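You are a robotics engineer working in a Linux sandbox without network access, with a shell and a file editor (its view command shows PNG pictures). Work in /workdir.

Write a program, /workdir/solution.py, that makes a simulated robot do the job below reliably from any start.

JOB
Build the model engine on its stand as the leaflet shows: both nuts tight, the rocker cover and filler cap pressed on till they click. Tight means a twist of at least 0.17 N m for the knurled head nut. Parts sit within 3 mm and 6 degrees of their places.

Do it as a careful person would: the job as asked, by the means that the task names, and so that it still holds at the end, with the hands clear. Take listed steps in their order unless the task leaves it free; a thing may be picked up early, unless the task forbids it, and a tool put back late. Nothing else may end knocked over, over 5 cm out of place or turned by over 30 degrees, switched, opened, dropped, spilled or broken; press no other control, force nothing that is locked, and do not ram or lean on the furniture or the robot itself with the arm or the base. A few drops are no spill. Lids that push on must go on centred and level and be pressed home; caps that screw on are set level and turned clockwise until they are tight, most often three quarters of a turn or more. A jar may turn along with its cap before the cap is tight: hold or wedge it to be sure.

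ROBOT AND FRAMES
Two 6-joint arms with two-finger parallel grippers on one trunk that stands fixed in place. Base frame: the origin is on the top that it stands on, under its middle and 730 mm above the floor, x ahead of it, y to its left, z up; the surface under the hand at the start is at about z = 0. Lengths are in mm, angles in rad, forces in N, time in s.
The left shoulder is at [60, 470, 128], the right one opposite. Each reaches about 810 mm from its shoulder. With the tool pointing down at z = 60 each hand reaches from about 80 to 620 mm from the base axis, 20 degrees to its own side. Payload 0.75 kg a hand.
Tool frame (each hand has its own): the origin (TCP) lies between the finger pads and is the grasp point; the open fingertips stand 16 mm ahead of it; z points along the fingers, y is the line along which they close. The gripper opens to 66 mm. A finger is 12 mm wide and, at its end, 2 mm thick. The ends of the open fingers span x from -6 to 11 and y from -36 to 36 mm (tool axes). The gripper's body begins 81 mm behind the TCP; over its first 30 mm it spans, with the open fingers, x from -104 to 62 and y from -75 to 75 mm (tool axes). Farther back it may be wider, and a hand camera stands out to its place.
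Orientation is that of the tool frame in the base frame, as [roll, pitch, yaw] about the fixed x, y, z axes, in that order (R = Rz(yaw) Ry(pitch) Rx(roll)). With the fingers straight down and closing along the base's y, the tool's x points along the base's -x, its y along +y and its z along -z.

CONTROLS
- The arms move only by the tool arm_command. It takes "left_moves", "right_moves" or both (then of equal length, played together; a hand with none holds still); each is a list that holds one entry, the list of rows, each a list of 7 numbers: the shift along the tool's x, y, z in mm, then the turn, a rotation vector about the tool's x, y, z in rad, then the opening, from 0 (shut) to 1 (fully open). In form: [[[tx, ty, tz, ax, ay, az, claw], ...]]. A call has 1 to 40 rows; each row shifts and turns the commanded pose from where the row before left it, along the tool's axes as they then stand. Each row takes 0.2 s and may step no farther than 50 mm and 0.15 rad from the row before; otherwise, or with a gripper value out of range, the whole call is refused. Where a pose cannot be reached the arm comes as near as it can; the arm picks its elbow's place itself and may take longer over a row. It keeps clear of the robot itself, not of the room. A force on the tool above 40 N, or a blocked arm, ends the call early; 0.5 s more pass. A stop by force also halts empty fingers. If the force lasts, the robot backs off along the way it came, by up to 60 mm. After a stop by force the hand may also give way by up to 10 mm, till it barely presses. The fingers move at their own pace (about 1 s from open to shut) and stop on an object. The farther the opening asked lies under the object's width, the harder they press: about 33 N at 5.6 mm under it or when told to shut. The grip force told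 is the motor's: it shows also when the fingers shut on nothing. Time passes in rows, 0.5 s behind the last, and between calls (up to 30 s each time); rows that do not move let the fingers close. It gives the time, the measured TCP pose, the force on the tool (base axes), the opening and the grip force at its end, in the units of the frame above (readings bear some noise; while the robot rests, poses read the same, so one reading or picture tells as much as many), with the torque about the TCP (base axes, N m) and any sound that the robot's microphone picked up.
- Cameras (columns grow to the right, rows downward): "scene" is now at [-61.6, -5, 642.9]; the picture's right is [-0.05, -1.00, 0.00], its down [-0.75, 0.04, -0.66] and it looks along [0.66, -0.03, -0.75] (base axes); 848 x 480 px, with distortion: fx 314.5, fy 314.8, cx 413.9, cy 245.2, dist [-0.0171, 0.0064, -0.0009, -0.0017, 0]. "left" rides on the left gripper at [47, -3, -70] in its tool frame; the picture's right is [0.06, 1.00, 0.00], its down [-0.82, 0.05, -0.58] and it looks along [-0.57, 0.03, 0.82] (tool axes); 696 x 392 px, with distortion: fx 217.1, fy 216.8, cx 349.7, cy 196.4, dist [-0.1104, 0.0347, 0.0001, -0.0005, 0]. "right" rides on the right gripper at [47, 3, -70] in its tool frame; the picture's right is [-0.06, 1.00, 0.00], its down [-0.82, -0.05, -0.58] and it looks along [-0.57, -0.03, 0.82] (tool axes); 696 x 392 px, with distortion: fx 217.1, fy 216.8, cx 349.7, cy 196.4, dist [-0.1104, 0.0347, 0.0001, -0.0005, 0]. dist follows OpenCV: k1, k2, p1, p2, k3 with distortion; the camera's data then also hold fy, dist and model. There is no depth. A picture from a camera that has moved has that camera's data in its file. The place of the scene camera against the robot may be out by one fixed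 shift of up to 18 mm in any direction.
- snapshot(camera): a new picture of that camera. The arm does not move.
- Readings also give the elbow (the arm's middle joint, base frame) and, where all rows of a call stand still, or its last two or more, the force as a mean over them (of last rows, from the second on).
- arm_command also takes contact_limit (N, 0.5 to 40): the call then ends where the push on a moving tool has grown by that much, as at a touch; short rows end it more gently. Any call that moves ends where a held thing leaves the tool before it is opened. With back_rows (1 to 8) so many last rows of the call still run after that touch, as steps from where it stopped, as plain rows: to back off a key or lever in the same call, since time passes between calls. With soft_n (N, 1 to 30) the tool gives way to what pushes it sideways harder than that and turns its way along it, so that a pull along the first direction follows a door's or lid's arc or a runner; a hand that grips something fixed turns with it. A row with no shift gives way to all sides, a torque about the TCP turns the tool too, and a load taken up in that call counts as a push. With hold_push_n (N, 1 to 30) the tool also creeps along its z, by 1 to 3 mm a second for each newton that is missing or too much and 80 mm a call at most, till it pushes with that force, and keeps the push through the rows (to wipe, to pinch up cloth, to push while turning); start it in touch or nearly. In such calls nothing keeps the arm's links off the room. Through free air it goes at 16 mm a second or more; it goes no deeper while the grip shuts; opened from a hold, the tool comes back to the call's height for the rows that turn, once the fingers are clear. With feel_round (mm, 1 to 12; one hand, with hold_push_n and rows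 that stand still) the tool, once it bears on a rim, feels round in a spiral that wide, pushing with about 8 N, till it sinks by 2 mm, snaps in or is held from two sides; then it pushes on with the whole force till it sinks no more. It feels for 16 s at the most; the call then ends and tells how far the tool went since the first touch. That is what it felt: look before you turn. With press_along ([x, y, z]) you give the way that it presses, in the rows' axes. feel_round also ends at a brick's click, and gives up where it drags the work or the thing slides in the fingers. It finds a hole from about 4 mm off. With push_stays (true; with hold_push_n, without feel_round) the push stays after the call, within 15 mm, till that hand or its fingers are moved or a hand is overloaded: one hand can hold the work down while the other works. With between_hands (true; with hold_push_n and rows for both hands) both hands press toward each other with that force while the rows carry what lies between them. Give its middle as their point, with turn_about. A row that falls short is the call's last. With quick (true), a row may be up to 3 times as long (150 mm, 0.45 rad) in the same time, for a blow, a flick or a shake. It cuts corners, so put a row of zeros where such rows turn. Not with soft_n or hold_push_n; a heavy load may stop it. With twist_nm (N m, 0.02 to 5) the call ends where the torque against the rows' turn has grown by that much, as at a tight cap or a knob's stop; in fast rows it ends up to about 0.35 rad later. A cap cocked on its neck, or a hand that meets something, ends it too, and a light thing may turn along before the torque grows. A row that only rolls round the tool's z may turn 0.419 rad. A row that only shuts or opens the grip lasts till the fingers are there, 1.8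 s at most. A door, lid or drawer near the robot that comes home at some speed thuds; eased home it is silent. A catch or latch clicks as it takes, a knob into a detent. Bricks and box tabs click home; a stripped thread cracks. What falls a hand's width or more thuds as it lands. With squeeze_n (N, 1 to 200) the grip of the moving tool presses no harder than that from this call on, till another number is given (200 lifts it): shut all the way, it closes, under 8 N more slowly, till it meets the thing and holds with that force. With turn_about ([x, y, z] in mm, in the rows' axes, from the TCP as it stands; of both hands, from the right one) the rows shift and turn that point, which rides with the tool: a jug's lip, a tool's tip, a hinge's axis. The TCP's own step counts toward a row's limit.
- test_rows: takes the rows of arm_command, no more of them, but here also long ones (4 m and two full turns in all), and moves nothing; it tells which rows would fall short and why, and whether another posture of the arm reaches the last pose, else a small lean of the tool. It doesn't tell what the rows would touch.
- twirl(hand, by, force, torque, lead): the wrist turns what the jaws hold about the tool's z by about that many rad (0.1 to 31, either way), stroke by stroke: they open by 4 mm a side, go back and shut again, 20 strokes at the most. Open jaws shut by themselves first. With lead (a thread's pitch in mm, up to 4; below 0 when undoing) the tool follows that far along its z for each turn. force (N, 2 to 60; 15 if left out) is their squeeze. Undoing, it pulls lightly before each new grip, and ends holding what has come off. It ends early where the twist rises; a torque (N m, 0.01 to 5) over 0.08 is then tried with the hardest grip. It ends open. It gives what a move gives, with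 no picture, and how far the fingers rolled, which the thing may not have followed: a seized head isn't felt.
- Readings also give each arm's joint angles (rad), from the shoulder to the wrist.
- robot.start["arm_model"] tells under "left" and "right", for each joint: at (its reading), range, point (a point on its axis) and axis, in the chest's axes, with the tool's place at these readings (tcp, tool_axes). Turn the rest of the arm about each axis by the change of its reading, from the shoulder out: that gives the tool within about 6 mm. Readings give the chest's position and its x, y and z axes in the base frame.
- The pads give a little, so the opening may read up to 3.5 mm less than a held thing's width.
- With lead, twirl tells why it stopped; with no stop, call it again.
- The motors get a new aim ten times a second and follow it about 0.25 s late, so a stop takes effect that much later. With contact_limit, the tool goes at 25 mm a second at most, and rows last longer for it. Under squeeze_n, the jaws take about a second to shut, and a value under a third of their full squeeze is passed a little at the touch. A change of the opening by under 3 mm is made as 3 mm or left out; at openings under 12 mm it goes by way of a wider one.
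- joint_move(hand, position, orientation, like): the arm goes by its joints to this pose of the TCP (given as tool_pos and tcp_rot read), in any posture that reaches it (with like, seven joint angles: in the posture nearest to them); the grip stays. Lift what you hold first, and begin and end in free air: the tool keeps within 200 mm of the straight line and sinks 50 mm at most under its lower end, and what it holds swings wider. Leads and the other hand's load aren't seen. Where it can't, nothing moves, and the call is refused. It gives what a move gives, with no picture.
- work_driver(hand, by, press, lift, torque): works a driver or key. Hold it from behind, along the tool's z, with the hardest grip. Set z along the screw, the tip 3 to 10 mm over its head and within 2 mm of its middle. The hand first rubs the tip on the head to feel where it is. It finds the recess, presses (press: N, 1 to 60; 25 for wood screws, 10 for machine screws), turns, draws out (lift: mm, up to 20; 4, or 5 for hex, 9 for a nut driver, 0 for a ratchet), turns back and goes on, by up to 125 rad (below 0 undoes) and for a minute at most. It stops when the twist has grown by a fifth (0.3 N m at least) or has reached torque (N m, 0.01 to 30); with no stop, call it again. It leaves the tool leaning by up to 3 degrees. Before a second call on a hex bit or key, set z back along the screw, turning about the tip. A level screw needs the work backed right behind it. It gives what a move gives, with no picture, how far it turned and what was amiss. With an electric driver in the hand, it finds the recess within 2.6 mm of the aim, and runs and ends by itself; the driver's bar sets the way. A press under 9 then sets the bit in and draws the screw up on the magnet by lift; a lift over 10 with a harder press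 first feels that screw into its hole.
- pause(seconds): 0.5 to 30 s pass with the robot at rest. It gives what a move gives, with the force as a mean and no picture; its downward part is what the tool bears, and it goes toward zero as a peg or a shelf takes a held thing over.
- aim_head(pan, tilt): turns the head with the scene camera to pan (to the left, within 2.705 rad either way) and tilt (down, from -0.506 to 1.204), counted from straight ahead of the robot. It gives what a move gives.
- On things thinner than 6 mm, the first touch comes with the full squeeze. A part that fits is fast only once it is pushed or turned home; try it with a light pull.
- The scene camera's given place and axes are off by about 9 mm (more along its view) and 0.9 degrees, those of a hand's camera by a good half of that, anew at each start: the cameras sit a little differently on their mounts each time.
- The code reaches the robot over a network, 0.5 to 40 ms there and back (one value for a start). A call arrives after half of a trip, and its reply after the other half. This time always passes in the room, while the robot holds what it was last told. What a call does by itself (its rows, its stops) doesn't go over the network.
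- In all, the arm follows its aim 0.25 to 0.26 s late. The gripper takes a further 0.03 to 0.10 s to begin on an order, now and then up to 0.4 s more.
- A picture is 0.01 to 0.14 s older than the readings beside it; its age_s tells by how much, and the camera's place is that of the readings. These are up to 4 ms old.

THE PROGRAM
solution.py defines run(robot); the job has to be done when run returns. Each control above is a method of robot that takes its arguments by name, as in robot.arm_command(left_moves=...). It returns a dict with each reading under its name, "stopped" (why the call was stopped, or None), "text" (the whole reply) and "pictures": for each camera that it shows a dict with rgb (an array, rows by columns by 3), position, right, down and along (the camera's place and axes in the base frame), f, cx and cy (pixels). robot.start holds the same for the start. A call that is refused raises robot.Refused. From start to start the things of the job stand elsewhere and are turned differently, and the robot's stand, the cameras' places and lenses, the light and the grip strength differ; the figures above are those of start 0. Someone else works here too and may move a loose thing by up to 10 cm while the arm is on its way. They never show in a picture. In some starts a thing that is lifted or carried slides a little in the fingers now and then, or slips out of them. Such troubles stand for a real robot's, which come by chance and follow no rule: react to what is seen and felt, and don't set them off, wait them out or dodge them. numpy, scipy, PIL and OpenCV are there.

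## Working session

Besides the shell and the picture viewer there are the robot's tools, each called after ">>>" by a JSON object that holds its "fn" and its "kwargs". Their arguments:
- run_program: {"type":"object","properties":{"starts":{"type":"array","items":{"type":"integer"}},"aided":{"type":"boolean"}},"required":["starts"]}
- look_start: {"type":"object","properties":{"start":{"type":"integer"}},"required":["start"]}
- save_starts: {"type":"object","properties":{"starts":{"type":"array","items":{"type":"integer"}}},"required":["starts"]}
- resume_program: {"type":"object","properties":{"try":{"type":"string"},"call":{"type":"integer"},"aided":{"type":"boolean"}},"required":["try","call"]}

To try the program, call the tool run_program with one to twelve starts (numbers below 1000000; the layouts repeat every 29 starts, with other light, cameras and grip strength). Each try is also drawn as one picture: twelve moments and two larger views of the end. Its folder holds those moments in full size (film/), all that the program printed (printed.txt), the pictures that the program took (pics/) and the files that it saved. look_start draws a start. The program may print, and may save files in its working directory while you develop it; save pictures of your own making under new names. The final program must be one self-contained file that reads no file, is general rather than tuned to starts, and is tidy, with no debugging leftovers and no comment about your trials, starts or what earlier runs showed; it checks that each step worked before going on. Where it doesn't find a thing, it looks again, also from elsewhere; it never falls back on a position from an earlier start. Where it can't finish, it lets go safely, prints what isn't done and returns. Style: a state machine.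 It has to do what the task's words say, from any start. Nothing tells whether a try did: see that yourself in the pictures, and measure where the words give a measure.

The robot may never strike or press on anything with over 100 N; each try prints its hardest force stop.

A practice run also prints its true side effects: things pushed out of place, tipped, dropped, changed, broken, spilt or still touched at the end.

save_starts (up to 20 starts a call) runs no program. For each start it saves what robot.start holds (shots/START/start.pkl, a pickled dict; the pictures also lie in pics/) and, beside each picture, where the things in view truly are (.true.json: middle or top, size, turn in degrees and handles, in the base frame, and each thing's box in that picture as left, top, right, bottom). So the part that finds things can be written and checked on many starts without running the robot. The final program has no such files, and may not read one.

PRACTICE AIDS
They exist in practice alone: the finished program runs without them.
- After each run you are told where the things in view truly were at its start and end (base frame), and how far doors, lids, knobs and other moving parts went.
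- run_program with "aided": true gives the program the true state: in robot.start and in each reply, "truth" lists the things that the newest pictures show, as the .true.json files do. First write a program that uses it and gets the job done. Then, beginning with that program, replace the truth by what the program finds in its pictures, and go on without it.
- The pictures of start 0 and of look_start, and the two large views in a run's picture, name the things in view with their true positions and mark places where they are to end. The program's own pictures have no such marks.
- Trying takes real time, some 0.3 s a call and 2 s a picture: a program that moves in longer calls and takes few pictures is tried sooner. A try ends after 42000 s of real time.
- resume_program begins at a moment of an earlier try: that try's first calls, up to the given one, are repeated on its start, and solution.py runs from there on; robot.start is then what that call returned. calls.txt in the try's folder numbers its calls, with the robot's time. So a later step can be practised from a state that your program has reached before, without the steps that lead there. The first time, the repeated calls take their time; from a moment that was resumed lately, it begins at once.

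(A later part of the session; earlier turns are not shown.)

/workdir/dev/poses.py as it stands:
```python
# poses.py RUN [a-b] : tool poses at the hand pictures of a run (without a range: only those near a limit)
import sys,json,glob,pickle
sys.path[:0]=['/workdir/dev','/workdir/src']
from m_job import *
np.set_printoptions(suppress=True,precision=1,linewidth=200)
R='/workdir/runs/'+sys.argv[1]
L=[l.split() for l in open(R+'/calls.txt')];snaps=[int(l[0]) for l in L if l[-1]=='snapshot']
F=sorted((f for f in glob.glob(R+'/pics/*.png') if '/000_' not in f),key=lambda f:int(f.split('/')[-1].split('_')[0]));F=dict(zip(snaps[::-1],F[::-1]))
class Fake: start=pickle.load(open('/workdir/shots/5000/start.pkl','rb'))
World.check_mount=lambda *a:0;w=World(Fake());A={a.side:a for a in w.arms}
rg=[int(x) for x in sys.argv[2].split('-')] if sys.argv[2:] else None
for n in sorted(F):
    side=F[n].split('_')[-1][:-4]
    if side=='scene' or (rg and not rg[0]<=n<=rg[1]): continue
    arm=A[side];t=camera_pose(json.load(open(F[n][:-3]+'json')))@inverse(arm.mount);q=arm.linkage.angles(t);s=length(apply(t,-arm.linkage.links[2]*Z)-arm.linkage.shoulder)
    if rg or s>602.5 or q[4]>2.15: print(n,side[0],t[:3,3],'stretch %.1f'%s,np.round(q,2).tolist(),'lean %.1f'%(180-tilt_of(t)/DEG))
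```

```bash
cd /workdir && cat src/j_plan.py
```

```text
from i_finding import *
# ----------------------------------------------------------------------------
# Room for the hand, and ways through the air
# ----------------------------------------------------------------------------

PARKED = {'left': pose((270, 380, 230), DOWN), 'right': pose((300, -400, 230), DOWN)}


class Relief:
    """The height of everything on the table, in cells of 1 mm, widened by several margins."""

    CORNER, CELLS = np.array([-100.0, -700.0]), (850, 1400)
    MARGINS = (1, 3, 7, 14)
    CLUTTER, MAST = lattice((250, 400), (-700, 700), [150]), 55 * ring(12) + 700 * Z

    def __init__(self, world, *without, reserved=()):
        board = [lattice(*np.outer(BOARD_HALF, (-1, 1)), [BOARD_TOP]), self.CLUTTER] + FIXTURES.pieces()
        pieces = [apply(world.board.world, corners) for corners in board] + ROBOT.pieces() + [self.MAST, *reserved]
        pieces += [apply(part.world, corners) for part in {world.stand, world.leaflet, *world.present()} - {*without}
                   for corners in part.kind.shape.pieces() if not (part.mounted and part.name == 'gasket')]
        heights = np.zeros(self.CELLS, np.int16)
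        for corners in sorted(pieces, key=lambda corners: corners[:, 2].max()):
            hull = cv2.convexHull((corners[:, 1::-1] - self.CORNER[::-1]).round().astype(np.int32))
            cv2.fillConvexPoly(heights, hull, round(corners[:, 2].max()))
        self.maps = [cv2.dilate(heights, cv2.getStructuringElement(cv2.MORPH_ELLIPSE, (2 * m + 1,) * 2))
                     for m in self.MARGINS]

    def cells(self, points):
        cells = np.clip((points[..., :2] - self.CORNER + 0.5).astype(int), 0, np.array(self.CELLS) - 1)
        return cells[..., 0], cells[..., 1]

    def room(self, points, shyness=1.0):
        """The widest margin that the points keep; shyness is the share of it that they need below them too."""
        cells = self.cells(points)
        for margin, heights in zip(self.MARGINS[::-1], self.maps[::-1]):
            if (points[..., 2] - shyness * margin > heights[cells] - 0.6).all():
                return margin
        return 0

    def clearance(self, points):
        """How far points lie from the nearest thing that stands on the board or the table."""
        bare = self.maps[0] < BOARD_TOP + 3
        return cv2.distanceTransform(bare.astype(np.uint8), cv2.DIST_L2, 5)[self.cells(points)]


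def awkwardness(arm, relief, tool, rise, points):
    """A cost for working at a pose and coming to it from above; infinite where that can't be done."""
    if tool[2, 2] > -0.6 or abs(tool[2, 1]) > 0.35:
        return np.inf
    strain = arm.strain(pose(rise * Z) @ tool)
    if strain > 1:
        return np.inf
    strain = max(strain, arm.strain(tool))
    room = relief.room(apply(tool, points) + 3 * Z, np.clip((TIP - points[:, 2] - 8) / 40, 0, 1))
    if strain > 1 or not room:
        return np.inf
    return 2 * strain ** 2 + 3 / room + 0.1 * abs(arm.tool.motors_for(tool)[5]) + 3 * abs(tool[2, 1])


def lifted(arm, tool, height=0):
    """The pose raised to a height, and drawn in towards the shoulder as far as it takes to reach it."""
    tool = pose(max(height - tool[2, 3], 0) * Z) @ tool
    wrist = apply(tool, -arm.linkage.links[2] * Z) - arm.linkage.shoulder
    beyond = length(wrist[:2]) - np.sqrt(max((arm.WRIST_REACH - 0.5) ** 2 - wrist[2] ** 2, 0))
    return pose(-max(beyond, 0) * unit(wrist * (1, 1, 0))) @ tool


def leaned(arm, tool, point):
    """The pose leant outward about a point of the tool, as far as it takes to reach it with a little to spare."""
    pivot, wrist = apply(tool, [point, -arm.linkage.links[2] * Z])
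    beyond = max(length(wrist - arm.linkage.shoulder) - arm.WRIST_REACH + 4, 0)
    lever = cross(wrist - pivot, unit(wrist - arm.linkage.shoulder))
    return pose(pivot, rot(-beyond * lever / (lever @ lever))) @ pose(-pivot) @ tool


def air_way(arm, relief, goal, points):
    """Motor angles that go up as far as needed, across and down to the goal."""
    here, best = arm.tool.world, None
    lowest = min(here[2, 3], goal[2, 3], 300)
    if length((goal - here)[:2, 3]) > 40:
        lowest = max(lowest, 80 - (points @ here[2, :3]).min())
    for height in np.arange(lowest, 330, 25):
        up, over = lifted(arm, here, height), lifted(arm, goal, height)
        shares = np.linspace(0, 1, 6)
        rise = [arm.tool.motors_for(blend(here, up, s)) for s in shares]
        fall = [arm.tool.motors_for(blend(over, goal, s)) for s in shares]
        way = np.vstack([rise[:-1], np.linspace(rise[-1], fall[0], 50), fall[1:]])
        tools = np.array([arm.tool.world_at(q) for q in way])
        rooms = [relief.room(apply(tool, points)) for tool in tools[5:-5]]
        cost = np.mean(1 / (np.array(rooms) + 0.01)) + height / 5000
        if best is None or cost < best[0]:
            best = cost, way, tools
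        if min(rooms) == relief.MARGINS[-1]:
            break
    _, way, tools = best
    steps = np.array([twist_of(inverse(a) @ b) for a, b in zip(tools, tools[1:])])
    rows = np.r_[0, np.cumsum(np.maximum(length(steps[:, :3]) / 40, length(steps[:, 3:]) / 0.13) + 1e-6)]
    ticks = np.arange(int(rows[-1]) + 3)
    ticks = np.cumsum(np.minimum(np.minimum(ticks + 1, ticks[::-1] + 0.4), 2.4))
    return np.array([np.interp(ticks / ticks[-1] * rows[-1], rows, q) for q in way.T]).T


def fly(world, arm, goal):
    """Takes a hand, with what it holds, through the air to a pose; nothing may pass between its fingers."""
    held = next((part for part in world.present() if part.parent is arm.tool), None)
    width = round(max(arm.width, arm.opening))
    between = [finger_points(share * width, side, 3) for share, side in product((0.2, 0.6), (-1, 1))]
    points = np.vstack([hand_points(width), *between])
    if held:
        points = np.vstack([points, apply(held.local, held.kind.shape.filling(10))])
    arm.follow(air_way(arm, Relief(world, held), goal, points), 1)


def park(world, but=None):
    for arm in world.arms:
        if arm is not but and length((arm.tool.world - PARKED[arm.side])[:3, 3]) > 45:
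            fly(world, arm, PARKED[arm.side])


def viewpoint(world, place, lowest=85, unlike=(), subject=None):
    """An arm and a pose from which its camera sees a place from close by, and not from where it was seen before."""
    options, relief = [], Relief(world)
    screens = [(part.kind.shape, inverse(part.world)) for part in world.present()
               if part is not subject and length(part.middle - place) < 160]
    around = place + 12 * ring(6)
    for arm in world.arms:
        for turn, lean, height in lattice((0, -50, 50, -100, 100, -140, 140), (0, 20, 35), lowest + np.r_[0, 30, 80]):
            axes = rot(bearing(place - arm.linkage.shoulder) * Z) @ rot(-lean * DEG * Y) @ rot(turn * DEG * Z) @ DOWN
            tool = lifted(arm, pose(place + height * Z - axes @ (-0.15 * height, 0, height) * (1, 1, 0), axes))
            eye = (tool @ arm.camera.local)[:3, 3]
            cost = awkwardness(arm, relief, tool, 0, hand_points(WIDEST) + 15 * Z) + length(eye - place) / 50
            cost += lean / 60 + length((tool - arm.tool.world)[:3, 3]) / 700 + abs(turn) / 300
            cost += sum(3 * shape.hides(apply(into, around), apply(into, eye), 0).mean() for shape, into in screens)
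            cost += sum(5 * max(0.7 - length(unit(eye - place) - unit(old - place)), 0) for old in unlike)
            options.append((cost, arm, tool))
    options.sort(key=lambda option: option[0])
    return next(((arm, tool) for cost, arm, tool in options if cost < np.inf and arm.may_go(tool)), (None, None))


def visit(world, place, *focus, **how):
    """Looks at a place with a hand's camera; gives nothing where none can get there."""
    arm, tool = viewpoint(world, place, **how)
    if arm:
        park(world, arm)
        arm.opening = WIDEST
        fly(world, arm, tool)
        return world.look(arm, *focus)


# ----------------------------------------------------------------------------
# Planning how to take a part and where to put it
# ----------------------------------------------------------------------------


@dataclass(eq=False)
class Grasp:
    tool: np.ndarray    # the tool's pose in the part's frame
    cost: float
    shallow: bool       # so little stands out to hold that the fingertips have to bear on what lies round it


def grasps_of(kind, leans):
    """The hand leans about the line of closing; beyond 30 degrees it takes a part by the very tips."""
    grasps = []
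    for lean, lowest in product(np.multiply(leans, DEG), {kind.lowest, max(kind.lowest, 0)}):
        depth = (kind.pinch - lowest - 5 * abs(np.sin(lean))) / np.cos(lean) if abs(lean) < 31 * DEG else 5.0
        tool = pose(kind.pinch * Z, DOWN @ rot(lean * Y)) @ pose((-2.5, 0, depth - TIP))
        seen_end_on = kind.height > 50 and 15 * DEG < lean < 45 * DEG
        cost = 3 * abs(lean) + 2 * seen_end_on + 3 * (lowest > kind.lowest)
        grasps.append(Grasp(tool, cost, kind.height < lowest + 8))
    return grasps


def opening_for(kind):
    return min(kind.width + (10 if kind.name == 'head' else 14), WIDEST)


@dataclass
class Move:
    """A part's way from one pose to another in one grip."""
    cost: float = np.inf
    part: Part = None
    arm: Arm = None
    grasp: Grasp = None
    start: np.ndarray = None
    goal: np.ndarray = None
    mounts: bool = False


def cheapest(moves):
    return min([Move(), *moves], key=lambda move: move.cost)


class Planner:
    def __init__(self, world, part, seat=None):
        self.world, self.part, self.kind, self.seat = world, part, part.kind, seat
        self.relief = Relief(world, part)
        self.grasps = grasps_of(part.kind, (0, 10, -10, 20, -20, 30, -30) + (40, -40) * (part.kind.ways == 2))

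    def easiest(self, arm, grasp, choices, opening, rise):
        """Of some poses of the part, each with a cost of its own, the easiest in a grasp."""
        best = np.inf, None
        for cost, place in choices:
            if cost + 0.25 < best[0]:
                cost += awkwardness(arm, self.relief, place @ grasp.tool, rise, hand_points(opening))
                if cost < best[0] and arm.may_go(place @ grasp.tool):
                    best = cost, place
        return best

    def takings(self, start, grasps):
        """The ways to pick the part up from a pose."""
        if self.kind.ways == ROUND and abs(start[2, 2]) < 0.99:
            start = start @ spin(bearing(start[2]))
        choices = [(0, start @ turn) for turn in self.kind.alike]
        for arm, grasp in product(self.world.arms, grasps):
            cost, place = self.easiest(arm, grasp, choices, opening_for(self.kind), 40)
            if cost < np.inf:
                yield Move(cost, self.part, arm, grasp, place)

    @cached_property
    def mountings(self):
        kind = self.kind
        choices = [(0, self.seat @ pose(kind.rest * Z) @ turn) for turn in kind.alike]
        return {(arm, grasp): self.easiest(arm, grasp, choices, kind.width + 7, kind.depth - kind.rest + 13)
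                for arm, grasp in product(self.world.arms, self.grasps)}

    def direct(self, start):
        moves = []
        for move in self.takings(start, self.grasps):
            cost, goal = self.mountings[move.arm, move.grasp]
            moves.append(replace(move, cost=move.cost + cost + move.grasp.cost, goal=goal, mounts=True))
        return cheapest(moves)

    def free_places(self, reserved):
        places, relief = apply(self.world.board.world, BOARD_GRID), Relief(self.world, self.part, reserved=reserved)
        to_edge = (BOARD_HALF - np.abs(BOARD_GRID[:, :2])).min(1)
        room, chosen = np.minimum(relief.clearance(places), to_edge + 10) - self.kind.size, []
        while len(chosen) < 8 and room.max() > (28 if len(chosen) > 3 else 8):
            chosen.append(places[room.argmax()])
            room[length(places - chosen[-1]) < 75] = 0
        return chosen

    def resting(self, place, tilt):
        """The part's poses at a place, with a tilt, for all headings."""
        axes = rot(tilt * Y)
        tilted = pose(-(self.kind.shape.corners @ axes.T)[:, 2].min() * Z - axes[0, 2] * self.kind.pinch * X, axes)
        return [pose(place) @ spin(heading * DEG) @ tilted for heading in range(0, 360, 15)]

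    def set_down(self, takings, choices):
        choices, best = sorted(choices, key=lambda choice: choice[0]), Move()
        for move in takings:
            if move.cost < best.cost:
                cost, goal = self.easiest(move.arm, move.grasp, choices, opening_for(self.kind), 40)
                if goal is not None:
                    cost += sum(4 * (1 + (end @ move.grasp.tool)[2, 2]) for end in (move.start, goal))
                    best = cheapest([best, replace(move, cost=move.cost + cost, goal=goal)])
        return best

    def detour(self, *reserved):
        """A move that stands the part up where it can be mounted from, or else lays it where it can be stood up."""
        kind, places = self.kind, self.free_places(reserved)
        round_grasps = grasps_of(kind, np.arange(-180, 180, 7.5))
        takings = list(self.takings(self.part.world, round_grasps if kind.ways == ROUND else self.grasps))
        foot = length(kind.shape.corners[kind.shape.corners[:, 2] < 1, :2]).min()
        slack = min(0.35 * np.arctan2(foot, kind.height / 2), 15 * DEG)
        upright = []
        for place in places:
            onward = self.direct(pose(place) @ spin(bearing(self.seat[:3, 0]))).cost
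            for share in (0, 0.5, -0.5, 1, -1) if kind.ways == ROUND else [0]:
                upright += [(onward + 1.5 * abs(share) + length(place - self.part.middle) / 600, goal)
                            for goal in self.resting(place, share * slack)]
        move = self.set_down(takings, upright)
        if move.cost < 9 or kind.ways != ROUND:
            return move
        halfway = grasps_of(kind, (45, -45))
        lying = [(2 * cheapest(self.takings(goal, halfway)).cost, goal) for place in places
                 for goal in self.resting(place, 90 * DEG)]
        laid = self.set_down(takings, lying + [(cost, goal @ spin(np.pi)) for cost, goal in lying])
        return cheapest([move, replace(laid, cost=laid.cost + 6)])

    def next_move(self):
        if tilt_of(self.part.world) < 7 * DEG:
            move = self.direct(self.part.world)
            if move.cost < 6 or (move.arm and self.kind.has_holder):
                return move
            return cheapest([move, self.detour()])
        return self.detour()


FINGERTIP = np.array([2.5, WIDEST / 2 + 2, TIP])


def piston_push(world, mouth):
    """An arm, its axes and the fingertip with which it can go down a bore."""
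    relief, options = Relief(world), []
    for arm, side, lean, heading in product(world.arms, (-1, 1), (0, 12, -12), range(0, 360, 15)):
        tip, axes = FINGERTIP * (1, side, 1), mouth[:3, :3] @ rot(heading * DEG * Z) @ DOWN @ rot(lean * DEG * Y)
        tool = pose(mouth[:3, 3] - axes @ tip, axes)
        travel = twist_of(inverse(arm.tool.world) @ tool)
        cost = awkwardness(arm, relief, pose(5 * Z) @ tool, 25, hand_points(WIDEST)) + abs(lean) / 10
        options.append((cost + length(travel[:3]) / 400 + length(travel[3:]) / 8, arm, axes, tip))
    cost, arm, axes, tip = min(options, key=lambda option: option[0])
    return arm if cost < np.inf else None, axes, tip


def over_nut(seat, roll):
    """The tool's pose for turning a nut, with the fingertips about as high as the valve gear."""
    return seat @ pose((6 + TIP) * Z) @ spin(roll) @ pose(NIL, DOWN)


def outward(arm, seat):
    return bearing(seat[:3, 3] - arm.linkage.shoulder) - bearing(seat[:3, 0])


def turning_strain(arm, seat):
    return arm.strain(pose(10 * Z) @ over_nut(seat, outward(arm, seat)))


class StandPlanner:
    """Plans a small shift of the stand, where the large parts and the nuts could not be reached on it otherwise."""

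    SHIFTS, TURNS = np.vstack([r * ring(24) for r in (20, 30, 42, 60, 80)]), (0, 12, -12, 24, -24, 36, -36)
    BULK, SUPPORTS = STAND.shape.filling(10), np.vstack([0.9 * STAND.shape.corners[:8:2], NIL])

    def __init__(self, world):
        self.world, self.start, self.needs = world, world.stand.world, []
        self.small = [part for part in world.present() if part.kind.ways == ROUND]
        self.relief = Relief(world, world.stand, *self.small)
        for part in world.present():
            if part.kind.host == 'stand' and part.kind.ways != ROUND:
                planner, over = Planner(world, part), pose(part.kind.seats[0]) @ pose((part.kind.depth + 15) * Z)
                self.needs.append([(move.arm, over @ turn @ move.grasp.tool) for turn in part.kind.alike
                                   for move in planner.takings(part.world, planner.grasps)])

    def strain(self, place):
        nuts = [min(turning_strain(arm, place @ pose((x, 0, HEAD_TOP))) for arm in self.world.arms) for x in STUDS]
        return max(nuts + [min(arm.strain(place @ tool) for arm, tool in need) for need in self.needs if need])

    def stays_level(self, place):
        """Neither its feet nor its middle may come up to the board's edge, from either side."""
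        before, after = (np.array([self.world.edge_near(point)[1] for point in apply(end, self.SUPPORTS)])
                         for end in (self.start, place))
        return (after * np.sign(before) > np.minimum(np.abs(before), (12, 12, 12, 12, 40)) - 1).all()

    def swept(self, place):
        return np.vstack([apply(blend(self.start, place, share), self.BULK) for share in (0.5, 1)])

    def in_the_way(self, place):
        swept = self.swept(place)[:, None, :2]
        return [part for part in self.small if length(part.middle - place[:3, 3]) < 200
                and length(swept - apply(part.world, part.kind.shape.corners)[:, :2]).min() < 9]

    def next_move(self, bearable):
        """The shift, or first the move of a small part that is in its way; none while the strain is bearable."""
        world, now, choices = self.world, self.strain(self.start), []
        if now < bearable:
            return Move()
        for shift, turn in product(self.SHIFTS, self.TURNS):
            goal = pose(self.start[:3, 3] + shift, rot(turn * DEG * Z) @ self.start[:3, :3])
            room = self.stays_level(goal) and self.relief.room(self.swept(goal) + 6 * Z, 0)
            if room >= 7 and (after := self.strain(goal)) < min(now - 0.1, 0.9):
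                choices.append((4 * after ** 2 + length(shift) / 40 + abs(turn) / 25 + 7 / room
                                + 3 * (len(self.in_the_way(goal)) + (length(shift) > 45) + (abs(turn) > 25)), goal))
        planner = Planner(world, world.stand)
        planner.relief = Relief(world)
        takings = list(planner.takings(self.start, planner.grasps))
        planner.relief = self.relief
        move = planner.set_down(takings, choices)
        if move.arm and (obstacles := self.in_the_way(move.goal)):
            return Planner(world, obstacles[0], move.goal @ pose(STUD_TOP * Z)).detour(self.swept(move.goal))
        return move
```

```bash
cd /workdir/runs/054_start420/pics && python3 - <<'E'
import cv2,numpy as np,glob
fs=['531_right','533_right','536_right','539_right','541_right','543_right']
im=[cv2.imread(f+'.png')[0:330,130:570] for f in fs]
cv2.imwrite('a.png',np.vstack([np.hstack(im[:3]),np.hstack(im[3:])]))
E
cd /workdir; python3 dev/poses.py 054_start420 488-520; cat dev/stub.sh; cat dev/harness.py; cat dev/x_job.py
```

```text
#!/bin/bash
# stub.sh [RUN CALL] ; env STOP='expr using job,name'
{ echo "import sys; sys.path[:0]=['/workdir/dev']"; echo "import harness,x_job"
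[ -n "$STOP" ] && echo "x_job.STOP[0]=lambda job,name: $STOP"
if [ -n "$1" ]; then echo "def run(robot): harness.main(robot,x_job.body,resume=('$1',$2))"; else echo "def run(robot): harness.main(robot,x_job.body)"; fi; } > /workdir/solution.py
import sys,pickle,time,os,traceback,glob
import numpy as np
sys.path.append('/workdir/src')
import h_world as hw
np.set_printoptions(suppress=True,linewidth=220,precision=1)
class Rec:
    def __init__(s,robot,n=0):
        s._r=robot;s.Refused=robot.Refused;s.n=n;s.calls=[];s.views=[];s.truth=robot.start.get('truth') or [];s.start={k:v for k,v in robot.start.items() if k!='truth'};s.clock=robot.start.get('clock',0);s.t0=time.time()
    def __getattr__(s,name):
        if name.startswith('_'): raise AttributeError(name)
        def f(**k):
            s.n+=1;t0=time.time()
            try: r=dict(getattr(s._r,name)(**k))
            except s.Refused as e: print(f'  [{s.n}] REFUSED',name,e);raise
            t=r.pop('truth',None)
            if t and name=='snapshot': s.truth=t
            s.clock=r.get('clock',s.clock);s.calls.append((s.n,name,k,{a:b for a,b in r.items() if a!='pictures'},t,time.time()-t0))
            extra={a:b for a,b in r.items() if not a.startswith(('left','right','chest','head','clock','text','pictures','stopped','stops so','taken','every row'))}
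            if r.get('stopped') or extra: print(f'  [{s.n}] {name}',r.get('stopped'),extra)
            return r
        return f
    def __reduce__(s): return (current,())
REC=[None]
def current(): return REC[0]
_vi=hw.View.__init__
def vi(self,world,camera,data):
    _vi(self,world,camera,data);r=REC[0]
    if r is not None:
        flush();r.last=(r.n,'scene' if camera is world.scene else [a.side for a in world.arms if a.camera is camera][0],self)
def flush():
    r=REC[0];l=r.__dict__.pop('last',None)
    if l: r.views.append((l[0],l[1],[(p.name,f.outline.pixels.astype('f4'),getattr(f,'hits',None),f.share,f.surprise,f.relative,getattr(f,'good',None)) for p,f in l[2].fits.items() if f.count>=14],l[2].camera.world))
hw.View.__init__=vi
def fits(v): return ' '.join(f'{p.name[-6:]}:{f.count},{f.share:.2f},{f.surprise:.1f}'+('' if getattr(f,'good',1) else '!') for p,f in v.fits.items() if f.count>=14)
def checkpoint(obj): os.makedirs('ck',exist_ok=True);pickle.dump(obj,open(f'ck/{REC[0].n}.pkl','wb'))
def main(robot,body,resume=None):
    sys.stdout=open('log.txt','w',buffering=1);r=REC[0]=Rec(robot,resume[1] if resume else 0)
    try: body(r,pickle.load(open(f'/workdir/runs/{resume[0]}/ck/{resume[1]}.pkl','rb')) if resume else None)
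    except Exception: traceback.print_exc(file=sys.stdout);print('CRASH',file=sys.__stdout__)
    flush();pickle.dump((r.calls,r.views),open('rec.pkl','wb'));print('END',r.n,r.clock,round(time.time()-r.t0),round(time.process_time()))
from harness import *
from m_job import *
import harness,m_job
from mech import tname,tpose
def truth(p):
    r=REC[0];c=p.middle;ts=[t for t in r.truth if tname(t['name'])==p.name]
    me=f"me {apply(p.world,(-8*(p.name=='stand'),3.5*(p.name=='head'),p.kind.height/2))} z{p.world[2,3]:.1f} y{bearing(p.world[:3,0])/DEG:.1f} T{tilt_of(p.world)/DEG:.1f}"
    if not ts: return me
    t=min(ts,key=lambda t:length(t['centre']-c));return me+f" | true {t['centre']} {t['foot_top_z']} y{t['yaw']} T{t['tilt']}"
_look=World.look
def look(s,arm,*focus):
    v=_look(s,arm,*focus);print(f'  [{REC[0].n}] look {arm.side[0] if arm else "s"}',fits(v));return v
World.look=look
_adopt=Scout.adopt
def adopt(s,v,b):
    p=_adopt(s,v,b);print(f'  ADOPT {p.name} {b.merit:.2f}',p.found,truth(p));return p
Scout.adopt=adopt
_insp=Scout.inspect
def inspect(s,place): print('  inspect',place.place);return _insp(s,place)
Scout.inspect=inspect
STOP=[None]
def wrapped(name):
    f=getattr(Job,name)
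    def g(s):
        r=REC[0];h=s.handling
        if r.calls and r.calls[-1][1] in('snapshot','arm_command','pause','test_rows'): checkpoint((s,name))
        print(f'== [{r.n}] t={r.clock:.0f} real={time.time()-r.t0:.0f} {name.upper()}',s.steps[0][0].name if s.steps else '',truth(h.part) if h else '')
        if name=='pick': m=h.move;print(f'   move {h.part.name} {m.arm.side} cost {m.cost:.1f} mounts {m.mounts} lean {[round(180-tilt_of(e@m.grasp.tool)/DEG) for e in (m.start,m.goal)]} goal {m.goal[:3,3]} T{tilt_of(m.goal)/DEG:.0f}')
        if STOP[0] and STOP[0](s,name): print('STOPPED BY TEST');return None
        return f(s)
    g.__name__=name;setattr(Job,name,g)
for n in 'survey calibrate search choose pick drag set_down insert push screw tighten check recover finish review'.split():
    if hasattr(Job,n): wrapped(n)
def relink(job):
    K={k.name:k for k in KINDS+[STAND,BOARD,LEAFLET]};w=job.world
    for p in w.parts+[w.stand,w.board,w.leaflet]: p.kind=K[p.name]
    for m in w.belief.members:
        if isinstance(getattr(m,'parent',None),Ground): m.parent=GROUND
    al=[(k,s) for k in KINDS for s in k.seats];job.steps=al[len(al)-len(job.steps):]
    if job.handling: job.handling.kind=job.handling.part.kind
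    fresh=Job.__new__(Job)
    for k,v in getattr(Job,'DEV_DEFAULTS',{}).items(): job.__dict__.setdefault(k,v)
def body(robot,obj):
    job,name=obj or (Job(robot),'survey')
    if obj: relink(job)
    job.run(getattr(job,name))
    print('LEFT',[k.name for k,_ in job.steps],job.trouble,file=sys.__stdout__)Traceback (most recent call last):
  File "/workdir/dev/poses.py", line 8, in <module>
    F=sorted((f for f in glob.glob(R+'/pics/*.png') if '/000_' not in f),key=lambda f:int(f.split('/')[-1].split('_')[0]));F=dict(zip(snaps[::-1],F[::-1]))
  File "/workdir/dev/poses.py", line 8, in <lambda>
    F=sorted((f for f in glob.glob(R+'/pics/*.png') if '/000_' not in f),key=lambda f:int(f.split('/')[-1].split('_')[0]));F=dict(zip(snaps[::-1],F[::-1]))
                                                                                      ~~~^^^^^^^^^^^^^^^^^^^^^^^^^^^^^^^^
ValueError: invalid literal for int() with base 10: 'a.png'
```

View /workdir/runs/054_start420/pics/a.png

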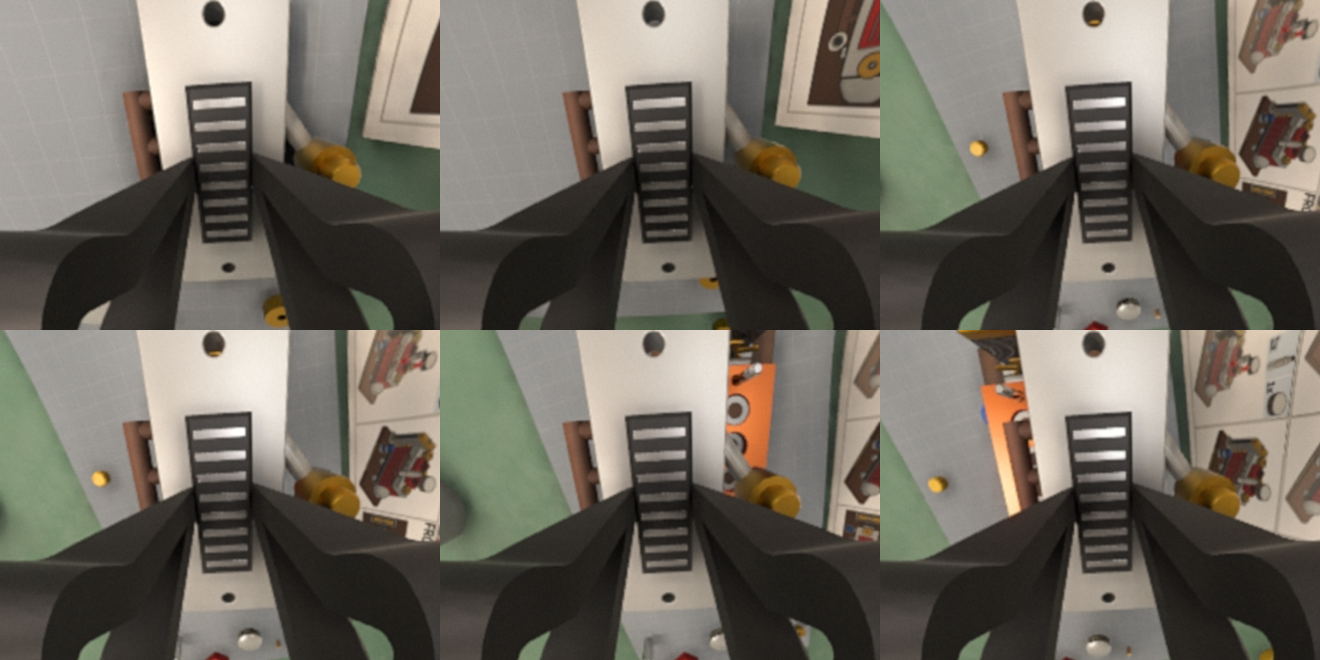

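```bash
cd /workdir && cat src/g_arm.py
```

```text
from f_picture import *
# ----------------------------------------------------------------------------
# One arm: moving it in spite of friction, and what it feels
# ----------------------------------------------------------------------------


def camera_pose(data):
    axes = Rotation.from_matrix(np.array([data['right'], data['down'], data['along']]).T).as_matrix()
    return pose(data['position'], axes)


class Stopped(Exception):
    """A move ended early, or did not get where it should."""


class Arm:
    STIFFNESS = np.array([70, 250, 215, 80, 75, 12]) * 1e3
    BAND, BAND_PER_LEVER = np.array([3, 4, 7, 3, 1.5, 4.5]) / 1e3, np.array([0, 6, 0, 0, 0, 0]) / 1e3
    DROOP_PER_LEVER = np.array([0, -11, -11, 0, 0, 0]) / 1e3
    LEAST_RUN = np.array([8, 0, 0, 12, 12, 16]) / 1e3
    WRIST_REACH, ELBOW_ASIDE, TOUCH = 601.0, 545.0, 6.0
    MAST, MAST_ASIDE = np.array([-60.0, 0.0]), 95.0
    WIGGLE, WIGGLE_FORCE = 1.2, 1.2
    CREEP = 0.2  # how far the hand drifts outward in a step down

    def __init__(self, robot, side, belief):
        start = robot.start
        self.robot, self.side = robot, side
        self.linkage = Linkage(start['arm_model'][side], np.array(start['chest position']))
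        self.tool = TrueTool(belief, self.linkage)
        self.heard = ''
        self.read(start)
        self.mount = inverse(self.reading) @ camera_pose(start['pictures'][side])
        self.camera = Frame(belief, self.tool, self.mount, spread((3, 3, 7), 0.35))
        self.aim, self.aim_known = self.motors, False
        self.bias, self.rows_run = np.zeros(6), 0
        self.opening, self.calibrated = WIDEST, False

    def read(self, reply):
        self.reply = reply
        self.stands_at(pose(reply[self.side + '_tool_pos'],
                            Rotation.from_euler('xyz', reply[self.side + '_tcp_rot']).as_matrix()))
        self.width = reply[self.side + '_width']
        self.force, self.moment = (np.array(reply[self.side + name]) for name in ('_wrist_force', '_moment'))
        self.heard += str(reply.get('heard') or '')

    def stands_at(self, reading):
        self.reading, self.motors = reading, self.linkage.angles(reading)
        self.tool.moved_to(self.motors)

    def strain(self, world):
        """How near a pose lies to the arm's limits: 0 when easy, over 1 when out of reach."""
        q = self.tool.motors_for(world)
        wrist = apply(world, -self.linkage.links[2] * Z)
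        stretch = length(wrist - self.linkage.shoulder)
        to_mast = length(np.linspace(self.linkage.shoulder, wrist, 25)[:, :2] - self.MAST).min()
        elbow = self.linkage.shoulder[1] + self.linkage.links[0] * np.sin(q[1]) * np.sin(q[0])
        room = ((self.WRIST_REACH - stretch) / 25, (self.ELBOW_ASIDE + elbow) / 30, (to_mast - self.MAST_ASIDE) / 30,
                (2.75 - q[2]) / 0.3, (2.0 - abs(q[3])) / 0.5, (2.15 - q[4]) / 0.05, (q[4] - 0.2) / 0.3,
                (2.95 - abs(q[5])) / 0.4)
        return max(0.0, 1 - min(room))

    def may_go(self, world):
        """Asks the robot about a pose near the arm's foot or the camera's mast, as it keeps clear of them by itself."""
        points = apply(world, hand_points(WIDEST))
        to_foot, to_mast = self.linkage.shoulder * (1, 1, 0.1) - points, points * (-1, -1, 0)
        to_body = min(np.vstack([to_foot[length(to_foot).argmin()], to_mast[length(to_mast).argmin()]]), key=length)
        if length(to_body) > 150 or length(to_foot).min() < 105:
            return length(to_body) > 150
        goal = self.tool.motors_for(pose(4 * unit(to_body)) @ world)
        way = [self.linkage.tool(q) for q in np.linspace(self.aim, goal, 10)]
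        verdict = self.test(way)
        return 'the other arm' in verdict or not re.search(rf'short: row [\d, ]*{len(way) - 1} ', verdict)

    def has_room(self):
        """Whether the arm is free all round: where it is not, a move by its joints would take another posture."""
        way = [pose(14 * side) @ self.reading for side in (NIL, X, -X, Y, -Y, -Z)]
        return 'would meet' not in self.test(way) and self.motors[4] < 2.14

    def test(self, way):
        return self.robot.test_rows(**{self.side + '_moves': [self.rows_along(way)]})['text']

    def rows_along(self, way):
        return [twist_of(inverse(a) @ b).tolist() + [self.claw] for a, b in zip(way, way[1:])]

    def friction(self, q):
        """The middle and half the width of the band in which the aim may lead a joint without moving it."""
        levers = self.linkage.levers(q)
        return self.bias + self.DROOP_PER_LEVER * levers, self.BAND + self.BAND_PER_LEVER * np.abs(levers)

    def take_aim(self, aim):
        """Sets the aim outright, as a stop moves it and the reckoning of it drifts over many rows."""
        tool = self.linkage.tool(aim)
        try:
            self.read(self.robot.joint_move(hand=self.side, position=tool[:3, 3].tolist(),
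                                            orientation=Rotation.from_matrix(tool[:3, :3]).as_euler('xyz').tolist()))
        except self.robot.Refused:
            return
        self.aim_known, self.bias, self.rows_run = not self.reply['stopped'], np.zeros(6), 0
        self.aim = aim if self.aim_known else self.motors

    @property
    def claw(self):
        return float(np.clip(self.opening / WIDEST, 0, 1))

    def play(self, rows, **how):
        """Runs rows, and tells why they were stopped."""
        self.rows_run += len(rows)
        for first in range(0, len(rows), 40):
            self.read(self.robot.arm_command(**{self.side + '_moves': [rows[first:first + 40]]}, **how))
            if self.reply['stopped']:
                self.aim, self.aim_known = self.motors, False
                break
        return self.reply['stopped']

    def rows_to(self, aims):
        rows = []
        for aim in aims:
            a, b = self.linkage.tool(self.aim), self.linkage.tool(aim)
            step = twist_of(inverse(a) @ b)
            count = int(max(length(step[:3]) / 48, length(step[3:]) / 0.145)) + 1
            rows += self.rows_along([blend(a, b, i / count) for i in range(count + 1)])
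            self.aim = aim
        return rows

    def send(self, aims, still=0):
        if self.play(self.rows_to(aims + aims[-1:] * still)):
            raise Stopped(self.reply['stopped'])

    def aims_for(self, way):
        """Aims that lead each joint along a way of motor angles by as much as its friction takes."""
        if not self.aim_known and self.has_room():
            self.take_aim(self.motors + self.friction(self.motors)[0] - self.bias)
        lead, last, aims = 0, self.motors, []
        for q in way:
            middle, band = self.friction(q)
            lead, last = np.clip(lead + (q - last) / 0.0015, -1, 1), q
            aims.append(q + middle + lead * band)
        return aims

    def follow(self, way, still=0):
        """Moves through free air, and learns from where the joints come to rest."""
        before = way[-2] if len(way) > 1 else self.motors
        self.send(self.aims_for(way), still)
        if length(self.linkage.tool(way[-1])[:3, 3] - self.reading[:3, 3]) > 18:
            self.aim, self.aim_known = self.motors, False
            raise Stopped('the arm fell short')
        if self.force[2] > self.TOUCH:
            return
        middle, band = self.friction(self.motors)
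        lead = self.aim - self.motors - middle
        moved = np.abs(way[-1] - before) > 0.002
        self.bias += np.where(moved, 0.6 * (lead - band * np.sign(way[-1] - before)), lead - np.clip(lead, -band, band))
        self.bias = np.clip(self.bias, -0.035, 0.035)
        if self.rows_run > 300 and np.abs(self.bias).max() > 0.016:
            self.aim_known = False

    def straight_way(self, goal, stride):
        here = self.tool.world
        step = twist_of(inverse(here) @ goal)
        count = int(max(length(step[:3]) / stride, length(step[3:]) / 0.1) * 1.5) + 1
        return [self.tool.motors_for(blend(here, goal, s))
                for s in np.sin(np.linspace(0, np.pi / 2, count + 1)[1:]) ** 2]

    def go(self, goal, stride=25.0, still=0):
        self.follow(self.straight_way(goal, stride), still)

    def come_down(self, goal):
        """Comes to a pose afresh from above, each joint from the same side, as friction allows no small step."""
        q = self.tool.motors_for(goal)
        away = self.tool.motors_for(pose(11 * Z) @ goal) - q
        away += np.where(away < -0.004, -1, 1) * np.maximum(self.LEAST_RUN - np.abs(away), 0)
        self.follow([q + share * away for share in (1, 1, 1, 0.65, 0.3, 0)])

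    def settle(self, goal):
        """Comes down to a pose, and tells by how much it has missed it."""
        self.come_down(goal)
        if (self.tool.world - goal)[2, 3] > 1.7:
            self.push(goal)
        return (self.tool.world - goal)[:3, 3]

    def lead_for(self, force, point):
        """By how much the aim has to lead the joints for a force at a point of the tool."""
        force = self.tool.world[:3, :3].T @ force
        return self.linkage.jacobian(self.motors).T @ np.r_[force, cross(point, force)] / self.STIFFNESS

    def push(self, goal, force=NIL, point=NIL):
        """Goes towards a pose as far as it can, with a force to spare."""
        self.send([aim + self.lead_for(force, point) for aim in self.aims_for(self.straight_way(goal, 6))], 1)

    def wiggle(self, shift, point):
        """Pushes on by a short shift, and on the way presses a point of the tool lightly to each side in turn."""
        sides = np.vstack([ring(8)[np.arange(8) * 3 % 8], NIL])
        way = [self.tool.motors_for(pose(self.WIGGLE * side + share * shift) @ self.tool.world)
               for side, share in zip(sides, np.linspace(0.4, 1, len(sides)))]
        aims = [aim + self.lead_for(self.WIGGLE_FORCE * side, point) for aim, side in zip(self.aims_for(way), sides)]
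        self.send(list(np.repeat(aims, 2, axis=0)))

    def jaws(self, opening, squeeze=200):
        """Lets the arm go slack, and then moves the fingers."""
        rows = self.rows_to(self.aims_for([self.motors]))
        self.opening = opening
        if self.play(rows + [[0.0] * 6 + [self.claw]], squeeze_n=squeeze):
            raise Stopped(self.reply['stopped'])

    def roll(self, angle, pace=0.41, **how):
        """Turns the hand about its own axis to an angle of the last joint, and tells why it was stopped."""
        self.aims_for([])
        by = float(angle - self.aim[5])
        count = int(abs(by) / pace) + 1
        self.aim = np.r_[self.aim[:5], angle]
        return self.play([[0.0] * 5 + [by / count, self.claw]] * count, **how)
```

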